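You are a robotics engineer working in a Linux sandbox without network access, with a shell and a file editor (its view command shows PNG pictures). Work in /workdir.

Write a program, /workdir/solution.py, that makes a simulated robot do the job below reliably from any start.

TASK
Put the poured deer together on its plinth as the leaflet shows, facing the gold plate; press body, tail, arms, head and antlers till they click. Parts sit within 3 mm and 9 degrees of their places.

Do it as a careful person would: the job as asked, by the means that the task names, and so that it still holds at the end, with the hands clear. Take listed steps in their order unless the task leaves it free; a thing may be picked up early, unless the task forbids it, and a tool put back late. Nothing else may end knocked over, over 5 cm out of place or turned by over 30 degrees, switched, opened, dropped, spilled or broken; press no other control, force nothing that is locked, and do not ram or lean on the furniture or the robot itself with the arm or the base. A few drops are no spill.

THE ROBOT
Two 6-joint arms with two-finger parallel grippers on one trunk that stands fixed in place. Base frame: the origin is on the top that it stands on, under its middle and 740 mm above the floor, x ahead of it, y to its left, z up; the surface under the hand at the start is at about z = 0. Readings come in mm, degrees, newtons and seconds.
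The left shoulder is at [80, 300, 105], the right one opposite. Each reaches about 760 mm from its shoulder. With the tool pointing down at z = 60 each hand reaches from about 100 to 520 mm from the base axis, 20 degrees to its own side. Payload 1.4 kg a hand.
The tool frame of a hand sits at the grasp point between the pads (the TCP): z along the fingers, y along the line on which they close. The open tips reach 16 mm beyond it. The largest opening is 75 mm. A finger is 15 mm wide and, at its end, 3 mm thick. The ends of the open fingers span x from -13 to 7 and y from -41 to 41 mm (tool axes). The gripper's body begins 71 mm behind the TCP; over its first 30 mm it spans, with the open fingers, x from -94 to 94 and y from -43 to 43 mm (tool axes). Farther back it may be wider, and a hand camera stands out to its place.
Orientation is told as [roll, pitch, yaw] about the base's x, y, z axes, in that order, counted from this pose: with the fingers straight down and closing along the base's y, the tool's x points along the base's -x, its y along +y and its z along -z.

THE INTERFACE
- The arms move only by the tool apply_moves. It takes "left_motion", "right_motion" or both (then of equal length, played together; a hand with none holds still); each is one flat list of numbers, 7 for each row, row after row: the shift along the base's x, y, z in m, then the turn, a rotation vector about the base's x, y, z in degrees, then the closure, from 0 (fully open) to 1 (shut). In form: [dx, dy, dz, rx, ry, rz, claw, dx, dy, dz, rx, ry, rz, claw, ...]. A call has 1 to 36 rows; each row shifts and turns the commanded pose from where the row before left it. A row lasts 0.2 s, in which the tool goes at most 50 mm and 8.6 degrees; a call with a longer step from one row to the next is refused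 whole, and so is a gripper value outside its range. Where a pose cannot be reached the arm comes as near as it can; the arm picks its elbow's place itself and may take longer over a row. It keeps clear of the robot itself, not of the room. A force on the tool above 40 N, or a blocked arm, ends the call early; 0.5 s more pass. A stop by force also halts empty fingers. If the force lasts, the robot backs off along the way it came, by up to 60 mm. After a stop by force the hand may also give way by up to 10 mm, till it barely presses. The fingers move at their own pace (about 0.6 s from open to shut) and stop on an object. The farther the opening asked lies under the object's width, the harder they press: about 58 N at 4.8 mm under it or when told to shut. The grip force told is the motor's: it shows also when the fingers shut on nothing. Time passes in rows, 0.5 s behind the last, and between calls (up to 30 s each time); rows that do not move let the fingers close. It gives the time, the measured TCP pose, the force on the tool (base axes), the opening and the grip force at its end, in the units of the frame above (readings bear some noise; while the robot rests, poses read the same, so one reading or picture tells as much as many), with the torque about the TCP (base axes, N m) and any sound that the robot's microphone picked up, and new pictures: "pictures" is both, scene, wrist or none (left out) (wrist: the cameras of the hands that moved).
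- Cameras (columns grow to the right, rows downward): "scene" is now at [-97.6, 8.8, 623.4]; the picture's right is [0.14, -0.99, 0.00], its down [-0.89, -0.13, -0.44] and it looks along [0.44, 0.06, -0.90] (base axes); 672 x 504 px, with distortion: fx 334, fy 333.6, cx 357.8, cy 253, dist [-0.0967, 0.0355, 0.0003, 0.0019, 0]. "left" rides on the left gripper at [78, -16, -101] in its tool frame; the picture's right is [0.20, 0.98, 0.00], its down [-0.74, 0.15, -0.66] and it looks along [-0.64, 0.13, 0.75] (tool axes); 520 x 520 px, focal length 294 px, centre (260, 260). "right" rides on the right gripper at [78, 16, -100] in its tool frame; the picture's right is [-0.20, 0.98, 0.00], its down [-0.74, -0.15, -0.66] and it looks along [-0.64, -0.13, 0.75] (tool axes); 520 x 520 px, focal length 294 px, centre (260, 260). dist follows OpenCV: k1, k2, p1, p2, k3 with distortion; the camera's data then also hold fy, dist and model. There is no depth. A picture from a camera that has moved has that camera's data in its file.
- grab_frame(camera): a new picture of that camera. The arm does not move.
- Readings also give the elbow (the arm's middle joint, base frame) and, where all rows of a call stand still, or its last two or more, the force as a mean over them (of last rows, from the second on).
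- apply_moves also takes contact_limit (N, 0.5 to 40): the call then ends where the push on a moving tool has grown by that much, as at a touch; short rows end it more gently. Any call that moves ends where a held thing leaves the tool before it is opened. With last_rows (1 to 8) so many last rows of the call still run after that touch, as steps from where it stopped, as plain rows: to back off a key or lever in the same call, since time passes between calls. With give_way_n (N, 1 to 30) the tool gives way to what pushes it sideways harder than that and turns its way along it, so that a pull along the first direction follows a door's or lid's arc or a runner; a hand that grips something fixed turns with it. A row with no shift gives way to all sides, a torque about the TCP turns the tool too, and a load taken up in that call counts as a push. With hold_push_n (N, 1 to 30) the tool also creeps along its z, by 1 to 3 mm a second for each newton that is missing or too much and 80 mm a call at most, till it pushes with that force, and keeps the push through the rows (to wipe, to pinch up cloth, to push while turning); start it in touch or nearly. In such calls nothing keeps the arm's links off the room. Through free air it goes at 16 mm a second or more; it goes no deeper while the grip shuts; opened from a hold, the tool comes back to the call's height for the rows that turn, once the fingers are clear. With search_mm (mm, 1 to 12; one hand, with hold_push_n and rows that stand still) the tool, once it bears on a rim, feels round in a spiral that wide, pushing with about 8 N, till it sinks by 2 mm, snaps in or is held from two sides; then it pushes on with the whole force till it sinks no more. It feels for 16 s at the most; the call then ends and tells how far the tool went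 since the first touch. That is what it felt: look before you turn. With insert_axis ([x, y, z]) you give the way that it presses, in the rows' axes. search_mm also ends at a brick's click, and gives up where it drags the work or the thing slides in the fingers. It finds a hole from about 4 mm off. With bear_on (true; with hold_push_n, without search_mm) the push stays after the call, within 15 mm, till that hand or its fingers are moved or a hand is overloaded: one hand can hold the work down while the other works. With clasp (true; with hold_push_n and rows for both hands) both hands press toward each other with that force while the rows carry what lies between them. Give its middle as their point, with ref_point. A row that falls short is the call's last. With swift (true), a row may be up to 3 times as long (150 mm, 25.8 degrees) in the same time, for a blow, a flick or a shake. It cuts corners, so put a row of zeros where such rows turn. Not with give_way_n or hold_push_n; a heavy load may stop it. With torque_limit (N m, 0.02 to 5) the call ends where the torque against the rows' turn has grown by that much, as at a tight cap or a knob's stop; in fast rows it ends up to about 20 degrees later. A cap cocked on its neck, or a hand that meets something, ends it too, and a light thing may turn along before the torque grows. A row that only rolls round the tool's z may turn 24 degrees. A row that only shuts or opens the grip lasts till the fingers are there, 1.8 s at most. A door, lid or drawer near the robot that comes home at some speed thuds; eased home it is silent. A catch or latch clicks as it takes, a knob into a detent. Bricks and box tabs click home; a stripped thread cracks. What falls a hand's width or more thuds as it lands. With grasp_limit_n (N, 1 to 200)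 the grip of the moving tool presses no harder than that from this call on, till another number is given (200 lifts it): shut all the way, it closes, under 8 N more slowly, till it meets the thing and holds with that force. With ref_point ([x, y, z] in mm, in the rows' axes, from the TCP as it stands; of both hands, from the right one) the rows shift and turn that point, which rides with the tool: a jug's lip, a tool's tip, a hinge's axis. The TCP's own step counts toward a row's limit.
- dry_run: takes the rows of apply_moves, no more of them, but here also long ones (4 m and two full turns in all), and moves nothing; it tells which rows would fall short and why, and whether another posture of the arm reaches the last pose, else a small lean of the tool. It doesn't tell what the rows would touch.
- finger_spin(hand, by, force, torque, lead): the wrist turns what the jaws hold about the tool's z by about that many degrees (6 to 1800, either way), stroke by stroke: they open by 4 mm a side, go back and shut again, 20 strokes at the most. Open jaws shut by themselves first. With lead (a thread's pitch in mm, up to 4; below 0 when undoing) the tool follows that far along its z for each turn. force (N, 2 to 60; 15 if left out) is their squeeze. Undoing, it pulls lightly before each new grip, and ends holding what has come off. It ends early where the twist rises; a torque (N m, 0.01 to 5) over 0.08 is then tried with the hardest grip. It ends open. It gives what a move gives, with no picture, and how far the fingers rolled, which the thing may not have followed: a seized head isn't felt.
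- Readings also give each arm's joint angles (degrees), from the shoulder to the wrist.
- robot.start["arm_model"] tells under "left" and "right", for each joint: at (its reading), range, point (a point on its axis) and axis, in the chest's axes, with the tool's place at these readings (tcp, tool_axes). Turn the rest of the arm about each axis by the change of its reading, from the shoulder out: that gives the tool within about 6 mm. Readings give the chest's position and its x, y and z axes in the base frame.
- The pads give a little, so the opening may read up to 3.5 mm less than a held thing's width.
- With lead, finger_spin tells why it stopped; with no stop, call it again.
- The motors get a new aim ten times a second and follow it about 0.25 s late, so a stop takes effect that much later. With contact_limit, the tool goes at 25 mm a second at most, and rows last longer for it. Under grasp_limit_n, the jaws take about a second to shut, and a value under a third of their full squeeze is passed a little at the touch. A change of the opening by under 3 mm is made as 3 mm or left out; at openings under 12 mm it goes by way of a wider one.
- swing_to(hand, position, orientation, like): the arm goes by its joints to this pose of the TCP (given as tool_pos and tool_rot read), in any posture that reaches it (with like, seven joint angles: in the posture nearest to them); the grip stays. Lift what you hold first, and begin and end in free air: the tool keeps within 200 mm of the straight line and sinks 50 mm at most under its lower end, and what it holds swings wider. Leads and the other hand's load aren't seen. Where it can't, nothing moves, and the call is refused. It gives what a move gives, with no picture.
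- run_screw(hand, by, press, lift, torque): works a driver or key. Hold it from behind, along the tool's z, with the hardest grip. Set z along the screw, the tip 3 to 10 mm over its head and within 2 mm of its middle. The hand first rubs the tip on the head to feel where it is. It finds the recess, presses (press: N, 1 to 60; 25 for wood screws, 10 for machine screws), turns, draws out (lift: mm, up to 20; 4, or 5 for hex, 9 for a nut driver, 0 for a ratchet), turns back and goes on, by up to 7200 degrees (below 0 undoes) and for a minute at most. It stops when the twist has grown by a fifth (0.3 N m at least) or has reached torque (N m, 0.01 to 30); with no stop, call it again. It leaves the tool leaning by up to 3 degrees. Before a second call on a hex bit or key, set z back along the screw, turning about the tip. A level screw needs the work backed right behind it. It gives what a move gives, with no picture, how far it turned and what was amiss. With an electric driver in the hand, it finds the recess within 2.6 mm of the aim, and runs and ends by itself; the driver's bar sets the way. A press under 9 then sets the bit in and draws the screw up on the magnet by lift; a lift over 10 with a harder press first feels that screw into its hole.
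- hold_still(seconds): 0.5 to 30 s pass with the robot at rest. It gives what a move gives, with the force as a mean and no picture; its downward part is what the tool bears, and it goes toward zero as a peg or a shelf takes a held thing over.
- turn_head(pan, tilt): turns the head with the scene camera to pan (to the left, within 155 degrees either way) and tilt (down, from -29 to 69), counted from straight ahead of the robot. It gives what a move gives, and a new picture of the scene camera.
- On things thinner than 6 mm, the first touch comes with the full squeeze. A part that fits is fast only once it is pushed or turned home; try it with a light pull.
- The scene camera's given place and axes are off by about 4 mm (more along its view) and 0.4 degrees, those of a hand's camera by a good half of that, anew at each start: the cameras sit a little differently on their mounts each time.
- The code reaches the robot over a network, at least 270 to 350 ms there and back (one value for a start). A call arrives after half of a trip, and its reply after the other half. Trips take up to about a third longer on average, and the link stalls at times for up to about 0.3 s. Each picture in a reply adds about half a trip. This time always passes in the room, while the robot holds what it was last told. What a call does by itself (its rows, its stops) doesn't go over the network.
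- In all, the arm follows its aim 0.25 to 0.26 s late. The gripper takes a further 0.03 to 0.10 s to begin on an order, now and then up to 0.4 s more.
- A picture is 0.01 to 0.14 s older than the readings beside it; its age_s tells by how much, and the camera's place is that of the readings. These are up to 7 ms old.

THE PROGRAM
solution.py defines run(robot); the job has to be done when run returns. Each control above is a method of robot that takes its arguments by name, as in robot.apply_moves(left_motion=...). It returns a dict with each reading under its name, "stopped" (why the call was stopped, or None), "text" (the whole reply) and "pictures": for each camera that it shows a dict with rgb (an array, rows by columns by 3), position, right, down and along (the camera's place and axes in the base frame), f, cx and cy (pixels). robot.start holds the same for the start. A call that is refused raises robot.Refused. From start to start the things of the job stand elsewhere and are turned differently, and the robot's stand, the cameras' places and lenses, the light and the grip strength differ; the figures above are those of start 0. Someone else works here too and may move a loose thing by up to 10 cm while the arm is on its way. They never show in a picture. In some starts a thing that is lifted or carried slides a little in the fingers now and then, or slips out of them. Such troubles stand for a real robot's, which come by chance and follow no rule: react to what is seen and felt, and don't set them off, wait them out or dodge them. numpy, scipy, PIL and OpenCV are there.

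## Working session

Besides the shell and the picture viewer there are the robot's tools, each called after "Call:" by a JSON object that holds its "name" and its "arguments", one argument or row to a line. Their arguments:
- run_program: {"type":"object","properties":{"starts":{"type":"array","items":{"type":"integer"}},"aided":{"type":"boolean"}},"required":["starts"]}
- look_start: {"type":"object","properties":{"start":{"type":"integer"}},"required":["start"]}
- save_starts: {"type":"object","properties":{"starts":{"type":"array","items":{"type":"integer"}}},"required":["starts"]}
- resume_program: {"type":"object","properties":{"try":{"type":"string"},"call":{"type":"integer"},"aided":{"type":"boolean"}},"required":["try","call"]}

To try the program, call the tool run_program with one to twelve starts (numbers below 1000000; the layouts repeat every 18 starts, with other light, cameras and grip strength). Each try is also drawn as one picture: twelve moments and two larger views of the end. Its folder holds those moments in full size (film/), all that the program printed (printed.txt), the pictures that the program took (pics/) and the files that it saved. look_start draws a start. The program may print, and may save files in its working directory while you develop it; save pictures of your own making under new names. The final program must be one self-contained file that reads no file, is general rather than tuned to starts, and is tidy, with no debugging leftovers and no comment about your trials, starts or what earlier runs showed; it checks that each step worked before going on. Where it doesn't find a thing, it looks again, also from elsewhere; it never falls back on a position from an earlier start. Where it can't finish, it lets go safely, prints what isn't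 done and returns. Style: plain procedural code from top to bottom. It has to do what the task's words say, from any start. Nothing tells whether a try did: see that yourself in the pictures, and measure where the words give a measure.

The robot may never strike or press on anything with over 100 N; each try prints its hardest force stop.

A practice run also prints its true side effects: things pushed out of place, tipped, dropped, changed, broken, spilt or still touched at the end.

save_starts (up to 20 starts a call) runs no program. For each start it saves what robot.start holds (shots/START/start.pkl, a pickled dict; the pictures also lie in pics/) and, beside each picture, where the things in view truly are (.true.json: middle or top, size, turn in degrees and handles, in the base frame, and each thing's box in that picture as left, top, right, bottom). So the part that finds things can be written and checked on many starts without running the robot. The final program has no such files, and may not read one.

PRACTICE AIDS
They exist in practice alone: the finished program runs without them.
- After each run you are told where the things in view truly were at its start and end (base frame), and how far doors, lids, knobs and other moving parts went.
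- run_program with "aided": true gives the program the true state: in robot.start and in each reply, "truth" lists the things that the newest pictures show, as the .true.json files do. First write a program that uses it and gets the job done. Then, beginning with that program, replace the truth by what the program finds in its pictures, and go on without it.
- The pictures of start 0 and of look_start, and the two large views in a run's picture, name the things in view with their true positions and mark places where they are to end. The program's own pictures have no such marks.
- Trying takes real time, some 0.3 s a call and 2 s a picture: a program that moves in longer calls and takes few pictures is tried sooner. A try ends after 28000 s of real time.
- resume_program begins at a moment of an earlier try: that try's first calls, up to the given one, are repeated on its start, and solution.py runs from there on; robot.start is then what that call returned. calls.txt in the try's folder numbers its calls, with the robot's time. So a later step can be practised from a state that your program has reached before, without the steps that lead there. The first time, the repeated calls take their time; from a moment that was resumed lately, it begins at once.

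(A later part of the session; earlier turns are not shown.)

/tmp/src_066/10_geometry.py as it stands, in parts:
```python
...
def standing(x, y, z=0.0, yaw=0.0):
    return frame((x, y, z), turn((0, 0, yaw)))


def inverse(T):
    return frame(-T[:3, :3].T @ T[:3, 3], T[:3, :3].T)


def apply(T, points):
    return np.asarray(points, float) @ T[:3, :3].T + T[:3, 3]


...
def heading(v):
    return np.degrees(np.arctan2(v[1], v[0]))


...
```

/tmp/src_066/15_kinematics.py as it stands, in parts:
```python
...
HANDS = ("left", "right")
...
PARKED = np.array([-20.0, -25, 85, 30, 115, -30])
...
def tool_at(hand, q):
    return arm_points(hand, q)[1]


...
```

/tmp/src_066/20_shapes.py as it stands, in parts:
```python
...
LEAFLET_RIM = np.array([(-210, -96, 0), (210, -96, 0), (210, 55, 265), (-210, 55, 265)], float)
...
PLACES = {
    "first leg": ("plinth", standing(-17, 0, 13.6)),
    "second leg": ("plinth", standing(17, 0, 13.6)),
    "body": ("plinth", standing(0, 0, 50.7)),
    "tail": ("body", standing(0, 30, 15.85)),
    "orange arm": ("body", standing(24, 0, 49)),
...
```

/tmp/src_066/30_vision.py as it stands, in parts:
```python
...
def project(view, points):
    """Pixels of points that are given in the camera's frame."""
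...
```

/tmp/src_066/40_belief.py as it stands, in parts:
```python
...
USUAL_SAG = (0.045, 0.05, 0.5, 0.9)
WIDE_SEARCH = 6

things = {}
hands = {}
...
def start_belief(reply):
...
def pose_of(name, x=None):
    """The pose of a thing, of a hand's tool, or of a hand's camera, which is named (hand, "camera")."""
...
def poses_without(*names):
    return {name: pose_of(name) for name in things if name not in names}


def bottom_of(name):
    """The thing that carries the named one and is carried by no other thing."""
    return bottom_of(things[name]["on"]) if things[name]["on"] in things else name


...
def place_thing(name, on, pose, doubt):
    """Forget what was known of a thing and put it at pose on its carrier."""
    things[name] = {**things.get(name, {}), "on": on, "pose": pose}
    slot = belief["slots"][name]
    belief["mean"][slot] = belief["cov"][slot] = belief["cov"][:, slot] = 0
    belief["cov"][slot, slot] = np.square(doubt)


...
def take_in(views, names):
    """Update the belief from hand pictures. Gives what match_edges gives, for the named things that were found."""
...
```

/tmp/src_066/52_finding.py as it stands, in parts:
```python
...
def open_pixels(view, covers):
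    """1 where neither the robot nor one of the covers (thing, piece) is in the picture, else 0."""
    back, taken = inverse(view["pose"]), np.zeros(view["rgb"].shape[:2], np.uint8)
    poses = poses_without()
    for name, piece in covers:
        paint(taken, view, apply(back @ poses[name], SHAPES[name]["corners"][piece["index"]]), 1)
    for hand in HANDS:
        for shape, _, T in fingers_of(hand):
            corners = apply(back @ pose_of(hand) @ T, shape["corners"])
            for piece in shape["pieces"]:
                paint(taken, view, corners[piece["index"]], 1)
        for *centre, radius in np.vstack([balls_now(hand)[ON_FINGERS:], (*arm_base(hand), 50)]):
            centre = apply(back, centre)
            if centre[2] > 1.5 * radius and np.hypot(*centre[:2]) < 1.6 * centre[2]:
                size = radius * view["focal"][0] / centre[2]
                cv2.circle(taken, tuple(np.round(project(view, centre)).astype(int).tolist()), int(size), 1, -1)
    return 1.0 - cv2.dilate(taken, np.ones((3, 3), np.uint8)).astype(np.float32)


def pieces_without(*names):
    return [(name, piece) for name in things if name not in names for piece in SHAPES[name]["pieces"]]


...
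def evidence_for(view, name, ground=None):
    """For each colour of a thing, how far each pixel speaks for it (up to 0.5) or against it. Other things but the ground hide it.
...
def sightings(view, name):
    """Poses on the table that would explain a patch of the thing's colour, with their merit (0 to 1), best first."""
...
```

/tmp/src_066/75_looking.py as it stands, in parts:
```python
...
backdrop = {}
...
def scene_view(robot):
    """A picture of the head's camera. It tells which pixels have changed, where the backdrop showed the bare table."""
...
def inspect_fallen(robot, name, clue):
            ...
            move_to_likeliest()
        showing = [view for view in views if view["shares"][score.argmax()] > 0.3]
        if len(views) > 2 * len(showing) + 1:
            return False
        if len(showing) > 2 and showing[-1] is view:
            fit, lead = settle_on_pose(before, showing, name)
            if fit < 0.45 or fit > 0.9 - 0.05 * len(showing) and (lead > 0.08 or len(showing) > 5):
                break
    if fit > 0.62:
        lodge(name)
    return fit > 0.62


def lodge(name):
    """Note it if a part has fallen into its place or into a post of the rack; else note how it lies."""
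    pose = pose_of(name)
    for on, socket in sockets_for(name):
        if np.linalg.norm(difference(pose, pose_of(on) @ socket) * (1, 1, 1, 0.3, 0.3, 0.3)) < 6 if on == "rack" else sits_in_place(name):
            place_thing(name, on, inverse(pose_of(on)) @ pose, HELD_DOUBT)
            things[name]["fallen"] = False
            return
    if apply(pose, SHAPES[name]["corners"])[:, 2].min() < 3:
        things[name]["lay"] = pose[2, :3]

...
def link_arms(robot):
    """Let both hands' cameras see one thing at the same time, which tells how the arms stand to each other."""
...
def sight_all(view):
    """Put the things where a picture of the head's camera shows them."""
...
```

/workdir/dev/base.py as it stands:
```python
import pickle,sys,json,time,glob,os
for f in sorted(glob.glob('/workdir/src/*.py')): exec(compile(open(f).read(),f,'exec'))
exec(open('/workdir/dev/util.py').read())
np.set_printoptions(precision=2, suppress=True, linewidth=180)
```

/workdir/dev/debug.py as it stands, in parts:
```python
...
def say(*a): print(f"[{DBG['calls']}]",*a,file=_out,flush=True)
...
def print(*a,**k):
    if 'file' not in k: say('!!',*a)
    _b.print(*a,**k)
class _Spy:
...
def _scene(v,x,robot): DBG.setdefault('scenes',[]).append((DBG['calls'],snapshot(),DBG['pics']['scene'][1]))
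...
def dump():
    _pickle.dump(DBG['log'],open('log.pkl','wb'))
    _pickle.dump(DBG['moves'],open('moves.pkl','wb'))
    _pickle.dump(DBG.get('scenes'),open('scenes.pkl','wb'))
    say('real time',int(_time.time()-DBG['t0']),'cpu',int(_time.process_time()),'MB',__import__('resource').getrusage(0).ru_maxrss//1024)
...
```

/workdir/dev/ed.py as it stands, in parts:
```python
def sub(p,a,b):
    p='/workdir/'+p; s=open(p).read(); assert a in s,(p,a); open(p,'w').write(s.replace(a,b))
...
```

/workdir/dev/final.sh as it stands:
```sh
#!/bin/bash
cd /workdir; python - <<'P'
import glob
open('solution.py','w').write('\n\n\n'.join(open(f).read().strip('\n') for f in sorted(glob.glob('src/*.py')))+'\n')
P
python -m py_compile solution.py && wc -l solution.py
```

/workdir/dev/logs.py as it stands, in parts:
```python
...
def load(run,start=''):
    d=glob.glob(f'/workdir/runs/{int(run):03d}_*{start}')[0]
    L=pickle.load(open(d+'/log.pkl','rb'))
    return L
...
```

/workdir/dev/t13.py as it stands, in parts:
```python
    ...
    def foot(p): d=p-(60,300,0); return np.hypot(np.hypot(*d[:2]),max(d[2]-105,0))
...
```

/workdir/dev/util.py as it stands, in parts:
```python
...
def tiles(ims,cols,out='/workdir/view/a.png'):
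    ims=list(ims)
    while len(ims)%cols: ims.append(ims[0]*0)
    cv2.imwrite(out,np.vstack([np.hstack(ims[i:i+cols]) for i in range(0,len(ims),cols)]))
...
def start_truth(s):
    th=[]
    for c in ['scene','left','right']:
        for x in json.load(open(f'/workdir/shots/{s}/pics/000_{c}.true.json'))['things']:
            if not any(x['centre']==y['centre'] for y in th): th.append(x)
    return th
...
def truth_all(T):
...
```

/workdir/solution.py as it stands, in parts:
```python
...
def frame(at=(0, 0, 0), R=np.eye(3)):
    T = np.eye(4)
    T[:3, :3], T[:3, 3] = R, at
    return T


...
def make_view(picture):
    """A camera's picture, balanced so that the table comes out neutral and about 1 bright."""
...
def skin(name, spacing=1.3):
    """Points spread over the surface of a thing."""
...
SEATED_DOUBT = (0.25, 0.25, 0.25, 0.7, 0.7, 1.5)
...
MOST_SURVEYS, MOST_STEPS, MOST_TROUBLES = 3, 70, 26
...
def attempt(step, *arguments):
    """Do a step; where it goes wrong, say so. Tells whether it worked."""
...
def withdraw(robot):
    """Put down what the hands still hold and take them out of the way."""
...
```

```bash
cd /workdir && export OMP_NUM_THREADS=1 OPENBLAS_NUM_THREADS=1 && sed -n 60,70p src/20_shapes.py && cat > /tmp/e0.py <<'EOF'
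exec(open('/workdir/dev/base.py').read())
D='/workdir/runs/067_start385/pics/'
def pic(n):
    d=json.load(open(D+n+'.json')); d['rgb']=cv2.imread(D+n+'.png')[:,:,::-1].copy()
    if n.endswith('scene'):
        d0=json.load(open(D+'000_scene.json')); d={**d0,**d}
    return d
start_belief({'left_tool_pos':[0,0,0],'right_tool_pos':[0,0,0],'left_tool_rot':[0,0,0],'right_tool_rot':[0,0,0],'left_grip_width':75,'right_grip_width':75,'pictures':{h:pic('000_'+h) for h in HANDS}})
for h in HANDS: hands[h]['read']=tool_at(h,PARKED)
def scene(n):
    class R:
        def grab_frame(s,camera): return {'pictures':{'scene':pic(n)}}
    return scene_view(R())
EOF
cat > /tmp/e.py <<'EOF'
exec(open('/tmp/e0.py').read())
v0=scene('067_scene'); sight_all(scene('002_scene')); print('leaflet',pose_of('leaflet')[:3,3],heading(pose_of('leaflet')[:3,0]))
backdrop.update(rgb=v0['rgb'],open=cv2.erode(open_pixels(v0,pieces_without('leaflet')),np.ones((9,9),np.uint8)))
place_thing('plinth',None,standing(278,174,0,-55),np.ones(6))
for n in ('first leg','second leg','body'): place_thing(n,*PLACES[n],np.ones(6))
place_thing('tail',None,standing(320,200),np.ones(6)); things['tail']['fallen']=True
v=scene('220_scene'); ev=evidence_for(v,'tail'); free=open_pixels(v,pieces_without('tail'))
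u=np.round(project(v,apply(inverse(v['pose']),np.array([492,155,7.])))).astype(int); print(u)
c=lambda im:cv2.resize(np.clip(np.dstack([im]*3) if im.ndim==2 else im[:,:,::-1],0,1)[u[1]-20:u[1]+20,u[0]-25:u[0]+25]*255,None,fx=5,fy=5,interpolation=0).astype(np.uint8)
tiles([c(v0['rgb']*.6),c(v['rgb']*.6),c(free),c(v['changed']),c(ev['white']+.5)],5)
print([(round(m,2),p[:3,3].round()) for m,p in sightings(v,'tail')])
EOF
python /tmp/e.py
```

```text
    posts = [("wood", block((6, 9, 9), (POST_HEIGHT, 9, 9), at=(x, 0))) for x in POSTS]
    return make_shape([("wood", block((0, 105, 35), (6, 105, 35))), *posts],
                      [("hole", oblong(POST_HEIGHT, 5.2, 2.7, (x, 0))) for x in POSTS])


def leaflet_shape():
    rims = [np.linspace(LEAFLET_RIM, np.roll(LEAFLET_RIM, -1, 0), 12).reshape(-1, 3) + behind for behind in (0, (0, 9, 0))]
    return make_shape([(None, np.vstack(rims))])


SHAPES = {Traceback (most recent call last):
  File "/tmp/e.py", line 2, in <module>
    v0=scene('067_scene'); sight_all(scene('002_scene')); print('leaflet',pose_of('leaflet')[:3,3],heading(pose_of('leaflet')[:3,0]))
                           ~~~~~~~~~^^^^^^^^^^^^^^^^^^^^
  File "/workdir/src/75_looking.py", line 436, in sight_all
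    find_in(view, name)
    ~~~~~~~^^^^^^^^^^^^
  File "/workdir/src/75_looking.py", line 94, in find_in
    for merit, pose in sightings(view, name)[:1]:
                       ~~~~~~~~~^^^^^^^^^^^^
  File "/workdir/src/52_finding.py", line 158, in sightings
    first = shifted_to(view, name, rests[0], centres[patch])
  File "/workdir/src/52_finding.py", line 127, in shifted_to
    return frame(pixel_at_height(view, pixel, middle[2]) - middle) @ pose
                 ~~~~~~~~~~~~~~~^^^^^^^^^^^^^^^^^^^^^^^^
  File "/workdir/src/30_vision.py", line 60, in pixel_at_height
    eye, ray = view["pose"][:3, 3], pixel_ray(view, pixel)
                                    ~~~~~~~~~^^^^^^^^^^^^^
  File "/workdir/src/30_vision.py", line 55, in pixel_ray
    x, y = cv2.undistortPoints(np.array([[pixel]], float), K, view["dist"])[0, 0]
           ~~~~~~~~~~~~~~~~~~~^^^^^^^^^^^^^^^^^^^^^^^^^^^^^^^^^^^^^^^^^^^^^
cv2.error: OpenCV(4.12.0) :-1: error: (-5:Bad argument) in function 'undistortPoints'
> Overload resolution failed:
>  - distCoeffs is not a numpy array, neither a scalar
>  - Expected Ptr<cv::UMat> for argument 'distCoeffs'
```

View /workdir/view/a.png

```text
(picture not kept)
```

```bash
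cd /workdir && export OMP_NUM_THREADS=1 OPENBLAS_NUM_THREADS=1 && sed -n 34,37p src/30_vision.py && sed -i "s/d={\*\*d0,\*\*d}/d={**d0,**d}; d['dist']=np.array(d['dist'])/" /tmp/e0.py && python /tmp/e.py
```

```text
        "focal": np.array([picture["f"], picture.get("fy", picture["f"])]),
        "centre": np.array([picture["cx"], picture["cy"]]) - 0.5,
        "dist": picture.get("dist"),
    }
leaflet [606. -10.   0.] -83.5
[294 211]
[(np.float64(0.15), array([481., 159.,   9.])), (np.float64(0.07), array([279., 223.,   3.]))]
```

View /workdir/view/a.png

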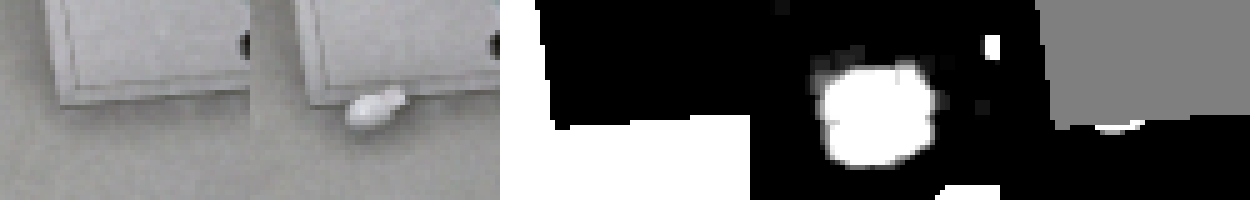

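```bash
cd /workdir && export OMP_NUM_THREADS=1 OPENBLAS_NUM_THREADS=1 && cat > /tmp/f.py <<'EOF'
exec(open('/workdir/dev/base.py').read())
E=[];P=[]
for d in sorted(glob.glob('/workdir/runs/065_*')+glob.glob('/workdir/runs/05[78]_*')+glob.glob('/workdir/runs/047_*')):
    L=pickle.load(open(d+'/log.pkl','rb')); s=int(d.split('start')[1])%18
    T=truth_all(start_truth(s))
    if 'leaflet' not in T: continue
    e=next(e for e in L if len(e['after'][0])>12 and e['call']>40)
    b=e['after'][0]['leaflet']['pose']; t=T['leaflet'][1]
    x=apply(inverse(t)@b,LEAFLET_RIM[:2]); E.append([x[0,1]+96,x[1,1]+96,x[:,0].mean()])
    P.append((e['after'][0]['rack']['pose']-T['rack'][1])[:2,3])
E=np.array(E);print(len(E),'foot error left,right,along',E.mean(0),E.std(0),E.min(0),E.max(0)); print('rack',np.median(P,0),np.std(P,0))
EOF
python /tmp/f.py; grep -n "def seen_outlines" -A22 src/40_belief.py; ls dev/*.py | tr '\n' ' '; grep -n "def likeness" -A14 src/30_vision.py
```

```text
48 foot error left,right,along [-11.64 -10.27   1.42] [6.38 8.23 5.56] [-24.27 -30.82  -9.56] [ 3.75 16.85 16.56]
rack [-3.38 -0.94] [3.61 2.81]
158:def seen_outlines(hand, view, names):
159-    """The outlines, in a hand's picture, of the named things and of the fingers, with everything else hiding them."""
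160-    back = inverse(pose_of((hand, "camera")))
161-    items = [(SHAPES[name], name, np.eye(4)) for name in things] + fingers_of(hand) + fingers_of(other(hand))
162-    poses = {name: back @ pose_of(name) for name in (*things, *HANDS)}
163-    line = outlines(view, [(shape, poses[name] @ T) for shape, name, T in items])
164-    if line is None:
165-        return {}
166-    owner = np.array([name for _, name, _ in items])[line["thing"]]
167-    owner[(owner == hand) & (apply(inverse(poses[hand]), line["point"])[:, 2] < -40)] = ""
168-    return {name: {key: column[owner == name] for key, column in line.items()}
169-            for name in names if (owner == name).sum() >= 12}
170-
171-
172-def pixel_slopes(hand, view, points, directions, slopes):
173-    """How the pixels of points (camera frame) move along directions; slopes is the thing's less the camera's."""
174-    camera = pose_of((hand, "camera"))
175-    pull = np.c_[directions, -(directions * points[:, :2]).sum(1) / points[:, 2]] * view["focal"][0] / points[:, 2:]
176-    pull = pull @ camera[:3, :3].T
177-    return np.c_[pull, np.cross(apply(camera, points), pull)] @ slopes
178-
179-
180-def absorb(prior, rows, misses):
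dev/ba.py dev/base.py dev/bench.py dev/bslid.py dev/carve.py dev/carve2.py dev/col.py dev/collar.py dev/crop.py dev/debug.py dev/drift.py dev/drop.py dev/e1.py dev/e10.py dev/e11.py dev/e12.py dev/e13.py dev/e14.py dev/e2.py dev/e3.py dev/e4.py dev/e5.py dev/e5b.py dev/e6.py dev/e7.py dev/e8.py dev/e9.py dev/ed.py dev/err1.py dev/err2.py dev/fing.py dev/fit1.py dev/fit2.py dev/full.py dev/hist.py dev/k1.py dev/lib0.py dev/lint.py dev/logs.py dev/mkr.py dev/mont.py dev/mv0.py dev/r1.py dev/r2.py dev/refit.py dev/shapes.py dev/shove.py dev/show.py dev/sim.py dev/simfall.py dev/stats.py dev/t1.py dev/t10.py dev/t11.py dev/t12.py dev/t13.py dev/t14.py dev/t15.py dev/t16.py dev/t17.py dev/t18.py dev/t19.py dev/t2.py dev/t20.py dev/t21.py dev/t22.py dev/t23.py dev/t24.py dev/t25.py dev/t26.py dev/t27.py dev/t28.py dev/t29.py dev/t3.py dev/t30.py dev/t31.py dev/t32.py dev/t33.py dev/t34.py dev/t35.py dev/t36.py dev/t37.py dev/t38.py dev/t39.py dev/t4.py dev/t40.py dev/t5.py dev/t50.py dev/t51.py dev/t52.py dev/t6.py dev/t7.py dev/t8.py dev/t9.py dev/tfall.py dev/tfind.py dev/tile.py dev/tslid.py dev/util.py dev/why.py 64:def likeness(rgb, colour):
65-    """How much each pixel has the colour, from 0 to 1."""
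66-    r, g, b = np.moveaxis(rgb, -1, 0)
67-    top = np.maximum(np.maximum(r, g), b)
68-    x, y = r - (g + b) / 2, (g - b) * 0.866
69-    saturation = np.hypot(x, y) / (top + 0.05)
70-    if colour in ("black", "hole"):
71-        return np.clip((0.85 - top) / 0.3, 0, 1) * (1 if colour == "hole" else np.clip(4 - 10 * saturation, 0, 1))
72-    if colour == "white":
73-        return np.clip((top - 0.6) / 0.8, 0, 1) * np.clip(2.2 - 10 * saturation, 0, 1)
74-    hue, tolerance, faint, full = TINTS[colour]
75-    off = np.abs(wrapped(np.degrees(np.arctan2(y, x)) - hue))
76-    return np.clip((saturation - faint) / (full - faint), 0, 1) * np.clip(3 - 2 * off / tolerance, 0, 1)
77-
78-
```

```bash
cd /workdir && python - <<'EOF'
import cv2,numpy as np,json,glob
D='/workdir/runs/067_start385/pics/'
ims=[]
for n in range(220,262):
    for f in glob.glob(D+f'{n}_left.json'):
        d=json.load(open(f)); p=np.array([492,155,7.])-d['position']; c=np.array([d['right'],d['down'],d['along']])@p
        if c[2]<50 or c[2]>330: continue
        u=(d['f']*c[:2]/c[2]+260).astype(int)
        if u.min()<0 or u.max()>520: continue
        im=cv2.copyMakeBorder(cv2.imread(f[:-4]+'png'),90,90,90,90,0)[u[1]:u[1]+180,u[0]:u[0]+180]
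        im=cv2.resize(im,(250,250))[::-1,::-1].copy(); cv2.putText(im,str(n),(5,15),0,0.5,(255,0,0),1); ims.append(im)
print(len(ims)); cv2.imwrite('/workdir/view/a.png',np.hstack(ims[:5]))
EOF
```

```text
0Traceback (most recent call last):
  File "<stdin>", line 12, in <module>
    return _nx.concatenate(arrs, 1, dtype=dtype, casting=casting)
           ~~~~~~~~~~~~~~~^^^^^^^^^^^^^^^^^^^^^^^^^^^^^^^^^^^^^^^
ValueError: need at least one array to concatenate
```

View /workdir/view/a.png

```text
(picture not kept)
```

```bash
cd /workdir && python - <<'EOF'
import cv2,numpy as np,json,glob
D='/workdir/runs/067_start385/pics/'
ims=[];got=[]
for n in range(216,2300):
    for f in glob.glob(D+f'{n}_left.json')+glob.glob(D+f'{n}_right.json'):
        d=json.load(open(f)); p=np.array([492,155,7.])-d['position']; c=np.array([d['right'],d['down'],d['along']])@p
        if c[2]<50 or c[2]>300: continue
        u=(d['f']*c[:2]/c[2]+260).astype(int)
        if u.min()<0 or u.max()>520: continue
        im=cv2.copyMakeBorder(cv2.imread(f[:-4]+'png'),70,70,70,70,0)[u[1]:u[1]+140,u[0]:u[0]+140]
        im=cv2.resize(im,(250,250))[::-1,::-1].copy(); cv2.putText(im,str(n),(5,15),0,0.5,(255,0,0),1); ims.append(im); got.append((n,int(c[2])))
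print(got[:24]); cv2.imwrite('/workdir/view/a.png',np.hstack(ims[:5]))
EOF
cat dev/drop.py | head -60; cat dev/mkr.py | head -30; awk '$3=="grab_frame"{printf "%s:%s ",$1,$2} NR>260{exit}' runs/067_start385/calls.txt; grep -m12 grab_frame runs/067_start385/calls.txt | tr '\n' ';'
```

```text
[(266, 280), (268, 231), (277, 219), (350, 271), (373, 286), (438, 255), (442, 201), (454, 256), (479, 277), (485, 267), (487, 232), (496, 220), (531, 274), (553, 293), (616, 250), (620, 204), (622, 254), (631, 278), (633, 238), (640, 187), (642, 181), (644, 258), (681, 272), (703, 285)]
_run=run
_rng=None; _dropped=set(); _follow=follow
DROP=['first leg','body','tail','orange arm','collar','head','gold antler','blue antler']
def follow(robot,hand,q):
    name=held_by(hand)
    if name in DROP and name not in _dropped and len(q)>=10 and _tb.extract_stack()[-2].name=='travel':
        _dropped.add(name); n=_rng.integers(3,len(q))
        _follow(robot,hand,q[:n]); say('DROP',name,'from',pose_of(name)[:3,3],'up',pose_of(name)[2,:3])
        hands[hand]['closure']=float(1-(things[name]['width']+8)/75); drive(robot,hand,[REST]*4)
        hands[hand]['closure']=1.0; drive(robot,hand,[REST]*4)
        raise Trouble('forced drop')
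    return _follow(robot,hand,q)
def run(robot):
    global _rng
    _rng=np.random.default_rng(int(abs(robot.start['left_tool_pos'][2]*10+robot.start['right_tool_pos'][2]*1000)))
    DROP[:]=[n for n in ['first leg','body','tail','orange arm','green arm','collar','head','gold antler','blue antler'] if _rng.uniform()<{'first leg':0.1,'body':0.15,'tail':0.35,'collar':0.7,'head':0.6}.get(n,0.4)]; say('will drop',DROP)
    try: _run(_Spy(robot))
    except Exception: say(_tb.format_exc()); raise
    finally: dump()
# usage: mkr.py script run:start:call ...   builds solution.py with embedded beliefs; the one whose hand pose matches robot.start is used
import sys,pickle,base64,zlib,glob
snaps=[]
for a in sys.argv[2:]:
    r,s,c=a.split(':'); L=pickle.load(open(f'/workdir/runs/{int(r):03d}_start{s}/log.pkl','rb'))
    e=[e for e in L if e['call']<=int(c)][-1]; snaps.append((int(c),e['after']))
src=''.join(open(f).read() for f in sorted(glob.glob('/workdir/src/*.py')))+open('/workdir/dev/debug.py').read()
src+=f'''
import zlib as _z, base64 as _64
_SNAPS=_pickle.loads(_z.decompress(_64.b64decode({base64.b64encode(zlib.compress(pickle.dumps(snaps)))!r})))
def run(robot):
    c,s=min(_SNAPS,key=lambda s:sum(np.linalg.norm(s[1][1][h]['read'][:3,3]-robot.start[h+'_tool_pos']) for h in HANDS))
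    restore(s); DBG['calls']=c; robot=_Spy(robot)
    for h in HANDS: hands[h]['read'],hands[h]['width']=read_pose(robot.start,h),robot.start[h+'_grip_width']
    try: script(robot)
    except Exception: say(_tb.format_exc())
    finally: dump()
'''+open(f'/workdir/dev/{sys.argv[1]}.py').read()
open('/workdir/solution.py','w').write(src); compile(src,'s','exec'); print('built')
2 2.2 s grab_frame;5 21.4 s grab_frame;34 118.0 s grab_frame;48 165.0 s grab_frame;49 171.1 s grab_frame;82 249.3 s grab_frame;119 335.1 s grab_frame;156 424.9 s grab_frame;181 469.4 s grab_frame;185 481.1 s grab_frame;228 701.6 s grab_frame;239 733.5 s grab_frame;
```

View /workdir/view/a.png

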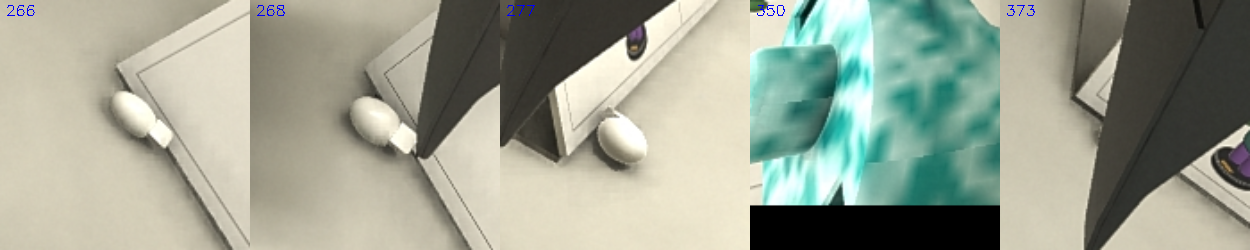

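```bash
cd /workdir && export OMP_NUM_THREADS=1 OPENBLAS_NUM_THREADS=1 && python - <<'EOF'
exec(open('/workdir/dev/ed.py').read())
sub('src/40_belief.py','''WIDE_SEARCH = 6
''','''WIDE_SEARCH = 6
LEAFLET_DOUBT = 24  # mm that the leaflet may stand farther back than it seems from afar
''')
sub('src/40_belief.py','''def bottom_of(name):''','''def hiding_pose(name):
    """The pose at which a thing hides others in pictures. The leaflet must not hide what has rolled to its foot."""
    return pose_of(name) @ frame((0, LEAFLET_DOUBT * (name == "leaflet"), 0))


def bottom_of(name):''')
sub('src/40_belief.py','poses = {name: back @ pose_of(name) for name in (*things, *HANDS)}','poses = {name: back @ hiding_pose(name) for name in (*things, *HANDS)}')
sub('src/52_finding.py','''    poses = poses_without()
    for name, piece in covers:''','''    poses = {name: hiding_pose(name) for name in things}
    for name, piece in covers:''')
sub('src/75_looking.py','''    if fit > 0.62:
        lodge(name)
    return fit > 0.62

''','''    if fit > 0.62:
        lodge(name)
        clear_leaflet(name)
    return fit > 0.62


def clear_leaflet(name):
    """Where a part seems to reach into the leaflet's foot, the leaflet stands farther back than was thought."""
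    x, y, z = apply(inverse(pose_of("leaflet")) @ pose_of(name), skin(name)).T
    (_, foot, _), (half_width, top, height) = LEAFLET_RIM[1:3]
    depth = np.max(y - np.interp(z, (0, height), (foot, top)), where=np.abs(x) < half_width, initial=0)
    if depth < 1.5 * LEAFLET_DOUBT:
        things["leaflet"]["pose"] = pose_of("leaflet") @ frame((0, depth, 0))

''')
EOF
cat > dev/mk385.py <<'EOF'
import glob,base64,json
D='/workdir/runs/067_start385/pics/'
src=''.join(open(f).read() for f in sorted(glob.glob('/workdir/src/*.py')))+open('/workdir/dev/debug.py').read()
P={n:({**json.load(open(D+'000_scene.json')),**json.load(open(D+n+'.json'))},base64.b64encode(open(D+n+'.png','rb').read())) for n in ('006_scene','067_scene')}
src+=f'''
import base64 as _64
_P={P!r}
def _view(n):
    d=dict(_P[n][0]); d['dist']=np.array(d['dist']); d['rgb']=cv2.imdecode(np.frombuffer(_64.b64decode(_P[n][1]),np.uint8),1)[:,:,::-1].copy()
    return {{**make_view(d),'changed':1}}
'''+'''
def run(robot):
    robot=_Spy(robot)
    try:
        r=robot.apply_moves(left_motion=[0]*7,right_motion=[0]*7,pictures='wrist')
        start_belief(r); take_in({hand: make_view(r["pictures"][hand]) for hand in HANDS}, HANDS)
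        v=_view('067_scene'); sight_all(v); say('leaflet',pose_of('leaflet')[:3,3])
        backdrop.update(rgb=v["rgb"], open=cv2.erode(open_pixels(v, pieces_without("leaflet")), np.ones((9, 9), np.uint8)))
        place_thing('plinth',None,standing(276,174,0,-55),(6,6,.05,.05,.05,3))
        for n in ('first leg','second leg','body'): place_thing(n,*PLACES[n],SEATED_DOUBT)
        place_thing('tail',None,standing(320,200,10),np.ones(6)); things['tail'].update(fallen=True,width=12)
        link_arms(robot)
        global MOST_TROUBLES; MOST_TROUBLES=9
        attempt(seek,robot,'tail'); say('leaflet',pose_of('leaflet')[:3,3])
        attempt(bring,robot,'tail'); withdraw(robot)
    except Exception: say(_tb.format_exc())
    finally: dump()
'''
open('/workdir/solution.py','w').write(src); compile(src,'s','exec'); print('built')
EOF
python /tmp/e.py && python dev/mk385.py
```

```text
leaflet [606. -10.   0.] -83.5
[294 211]
[(np.float64(0.85), array([487., 161.,   7.])), (np.float64(0.07), array([279., 223.,   3.]))]
built
```

Call:
{"name": "resume_program", "arguments": {
  "try": "067_start385",
  "call": 185
}}

```text
start 385: the program ran to its end; ended at 1109 s after 189 calls; force stops 0; side effects: none; picture: runs/068_start385/film.png
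truly, at the start (base frame, mm): figure plinth middle [236.0, 231.0, 32.0], turned -56.0 degrees; deer leg middle [167.0, 116.0, 18.0], turned 32.0 degrees; deer leg middle [394.0, 91.0, 18.0], turned 17.0 degrees; bell collar middle [454.0, -288.0, 6.0], turned 14.0 degrees; deer body middle [403.0, 347.0, 37.0], turned -58.0 degrees; deer head middle [406.0, 507.0, 23.0], turned 146.0 degrees; deer tail middle [283.0, -159.0, 51.0], turned -74.0 degrees; deer arm middle [298.0, 2.0, 10.0], turned 8.0 degrees; antler middle [260.0, -122.0, 61.0], turned -164.0 degrees; deer arm middle [299.0, 60.0, 10.0], turned -155.0 degrees; antler middle [295.0, -243.0, 61.0], turned 16.0 degrees; figure parts rack middle [279.0, -160.0, 22.0], turned -74.0 degrees; deer leaflet middle [618.0, -10.0, 133.0], turned -83.0 degrees
truly, at the end (base frame, mm): figure plinth middle [278.0, 174.0, 32.0], turned -55.0 degrees; deer leg middle [268.0, 188.0, 32.0], turned 21.0 degrees; deer leg middle [287.0, 161.0, 32.0], turned -8.0 degrees; bell collar middle [454.0, -288.0, 6.0], turned 14.0 degrees; deer body middle [282.0, 177.0, 87.0], turned -54.0 degrees; deer head middle [406.0, 507.0, 23.0], turned 146.0 degrees; deer tail middle [305.0, 194.0, 74.0], turned -53.0 degrees; deer arm middle [298.0, 2.0, 10.0], turned 8.0 degrees; antler middle [260.0, -122.0, 61.0], turned -164.0 degrees; deer arm middle [299.0, 60.0, 10.0], turned -155.0 degrees; antler middle [295.0, -243.0, 61.0], turned 16.0 degrees
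tail: the tail had to be pushed to where it can be taken hold of
tail: the tail had to be pushed to where it can be taken hold of
```

```bash
cd /workdir && grep "leaflet\|FALLEN\|clue\|plan\|!!\|snap\|stopped" runs/068_start385/out.txt | cut -c1-150 | head -40; dev/final.sh && python dev/lint.py && cp solution.py /tmp/solution_069.py && rm -rf /tmp/src_069 && cp -r src /tmp/src_069 && grep -c "pickle\|truth\|DBG\|base64" solution.py
```

```text
[1] leaflet [606. -10.   0.]
[9] clue tail [485.5 155.3   8.9] scene
[18] FALLEN tail True [486.9 152.8   9.4] up [0.37, -0.92, 0.14] tilt 81 low 1.0 None truth [] 36s
[18] leaflet [610.6  -9.4   0. ]
[19] plan tail None
[19] plan_shove tail ('left', array([-11.3,  64. ,   0. ]), np.float64(22.2))
[37] !! tail: the tail had to be pushed to where it can be taken hold of
[46] clue tail [485.5 166.9   8.9] scene
[56] FALLEN tail True [486.3 166.3   8.4] up [0.4, -0.91, 0.12] tilt 82 low 0.0 None truth [] 40s
[56] plan tail None
[56] plan_shove tail ('left', array([-32.5,  56.3,   0. ]), np.float64(22.3))
[74] !! tail: the tail had to be pushed to where it can be taken hold of
[83] clue tail [470.5 211.3   8.9] scene
[91] FALLEN tail True [470.8 211.1   7.8] up [0.35, -0.93, 0.14] tilt 81 low -0.5 None truth [] 14s
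[91] plan tail left to None 19.8 pad [ 1.  1. 10.] tilt 23 23 7s
[108] plan tail left to None 20.3 pad [ 1.  1. 10.] tilt 23 24 20s
[124] plan tail left to rack 12.2 pad [ 1.  2. 12.] tilt 23 59 8s
[137] plan tail left to rack 10.6 pad [ 2.  1. 12.] tilt 23 59 1s
[153] plan tail left to body 0.5 pad [-0.  4. 14.] tilt 0 0 1s
[166] plan tail left to body 0.0 pad [ 0.  4. 13.] tilt 0 2 0s
[176]   ~ stopped in row 12 (left hand): touch
[181]   ~ heard: snap
2949 solution.py
unused ['run']
twice []
idle passing_table {'giver'}
0
```

```bash
cd /workdir && export OMP_NUM_THREADS=1 OPENBLAS_NUM_THREADS=1 && cat > /tmp/g.py <<'EOF'
exec(open('/tmp/e0.py').read())
runs=sorted(glob.glob('/workdir/runs/065_*')+glob.glob('/workdir/runs/067_*')+glob.glob('/workdir/runs/05[789]_*'))[int(sys.argv[1])::2]
n=0
for d in runs:
    D=d+'/pics/'
    name=sorted((os.path.basename(f)[:-4] for f in glob.glob(D+'*_scene.png')),key=lambda s:int(s.split('_')[0]))[3]
    v=scene(name); R=[]
    for LEAFLET_DOUBT in (0,24):
        sight_all(v); R.append(poses_without())
    bad=[k for k in {*R[0],*R[1]} if k not in R[0] or k not in R[1] or np.linalg.norm((R[0][k]-R[1][k])[:3,3])>5]
    n+=1
    if bad: print(d[-12:],[(k,[r[k][:3,3].round().tolist() if k in r else None for r in R]) for k in bad],flush=True)
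print('checked',n)
EOF
(timeout 560 python /tmp/g.py 0 & timeout 560 python /tmp/g.py 1; wait) 2>&1 | cut -c1-220 | tail -20
```

```text
(no output)
```

```bash
cd /workdir && export OMP_NUM_THREADS=1 OPENBLAS_NUM_THREADS=1 && sed -i "s/^    n+=1/    n+=1; print('ok' if not bad else 'DIFF',d[-12:],flush=True)/" /tmp/g.py && (nohup sh -c 'python /tmp/g.py 0 > /tmp/g0.txt 2>&1; python /tmp/g.py 1 > /tmp/g1.txt 2>&1' >/dev/null 2>&1 &) ; cmp solution.py /tmp/solution_069.py && echo final
```

```text
final
```

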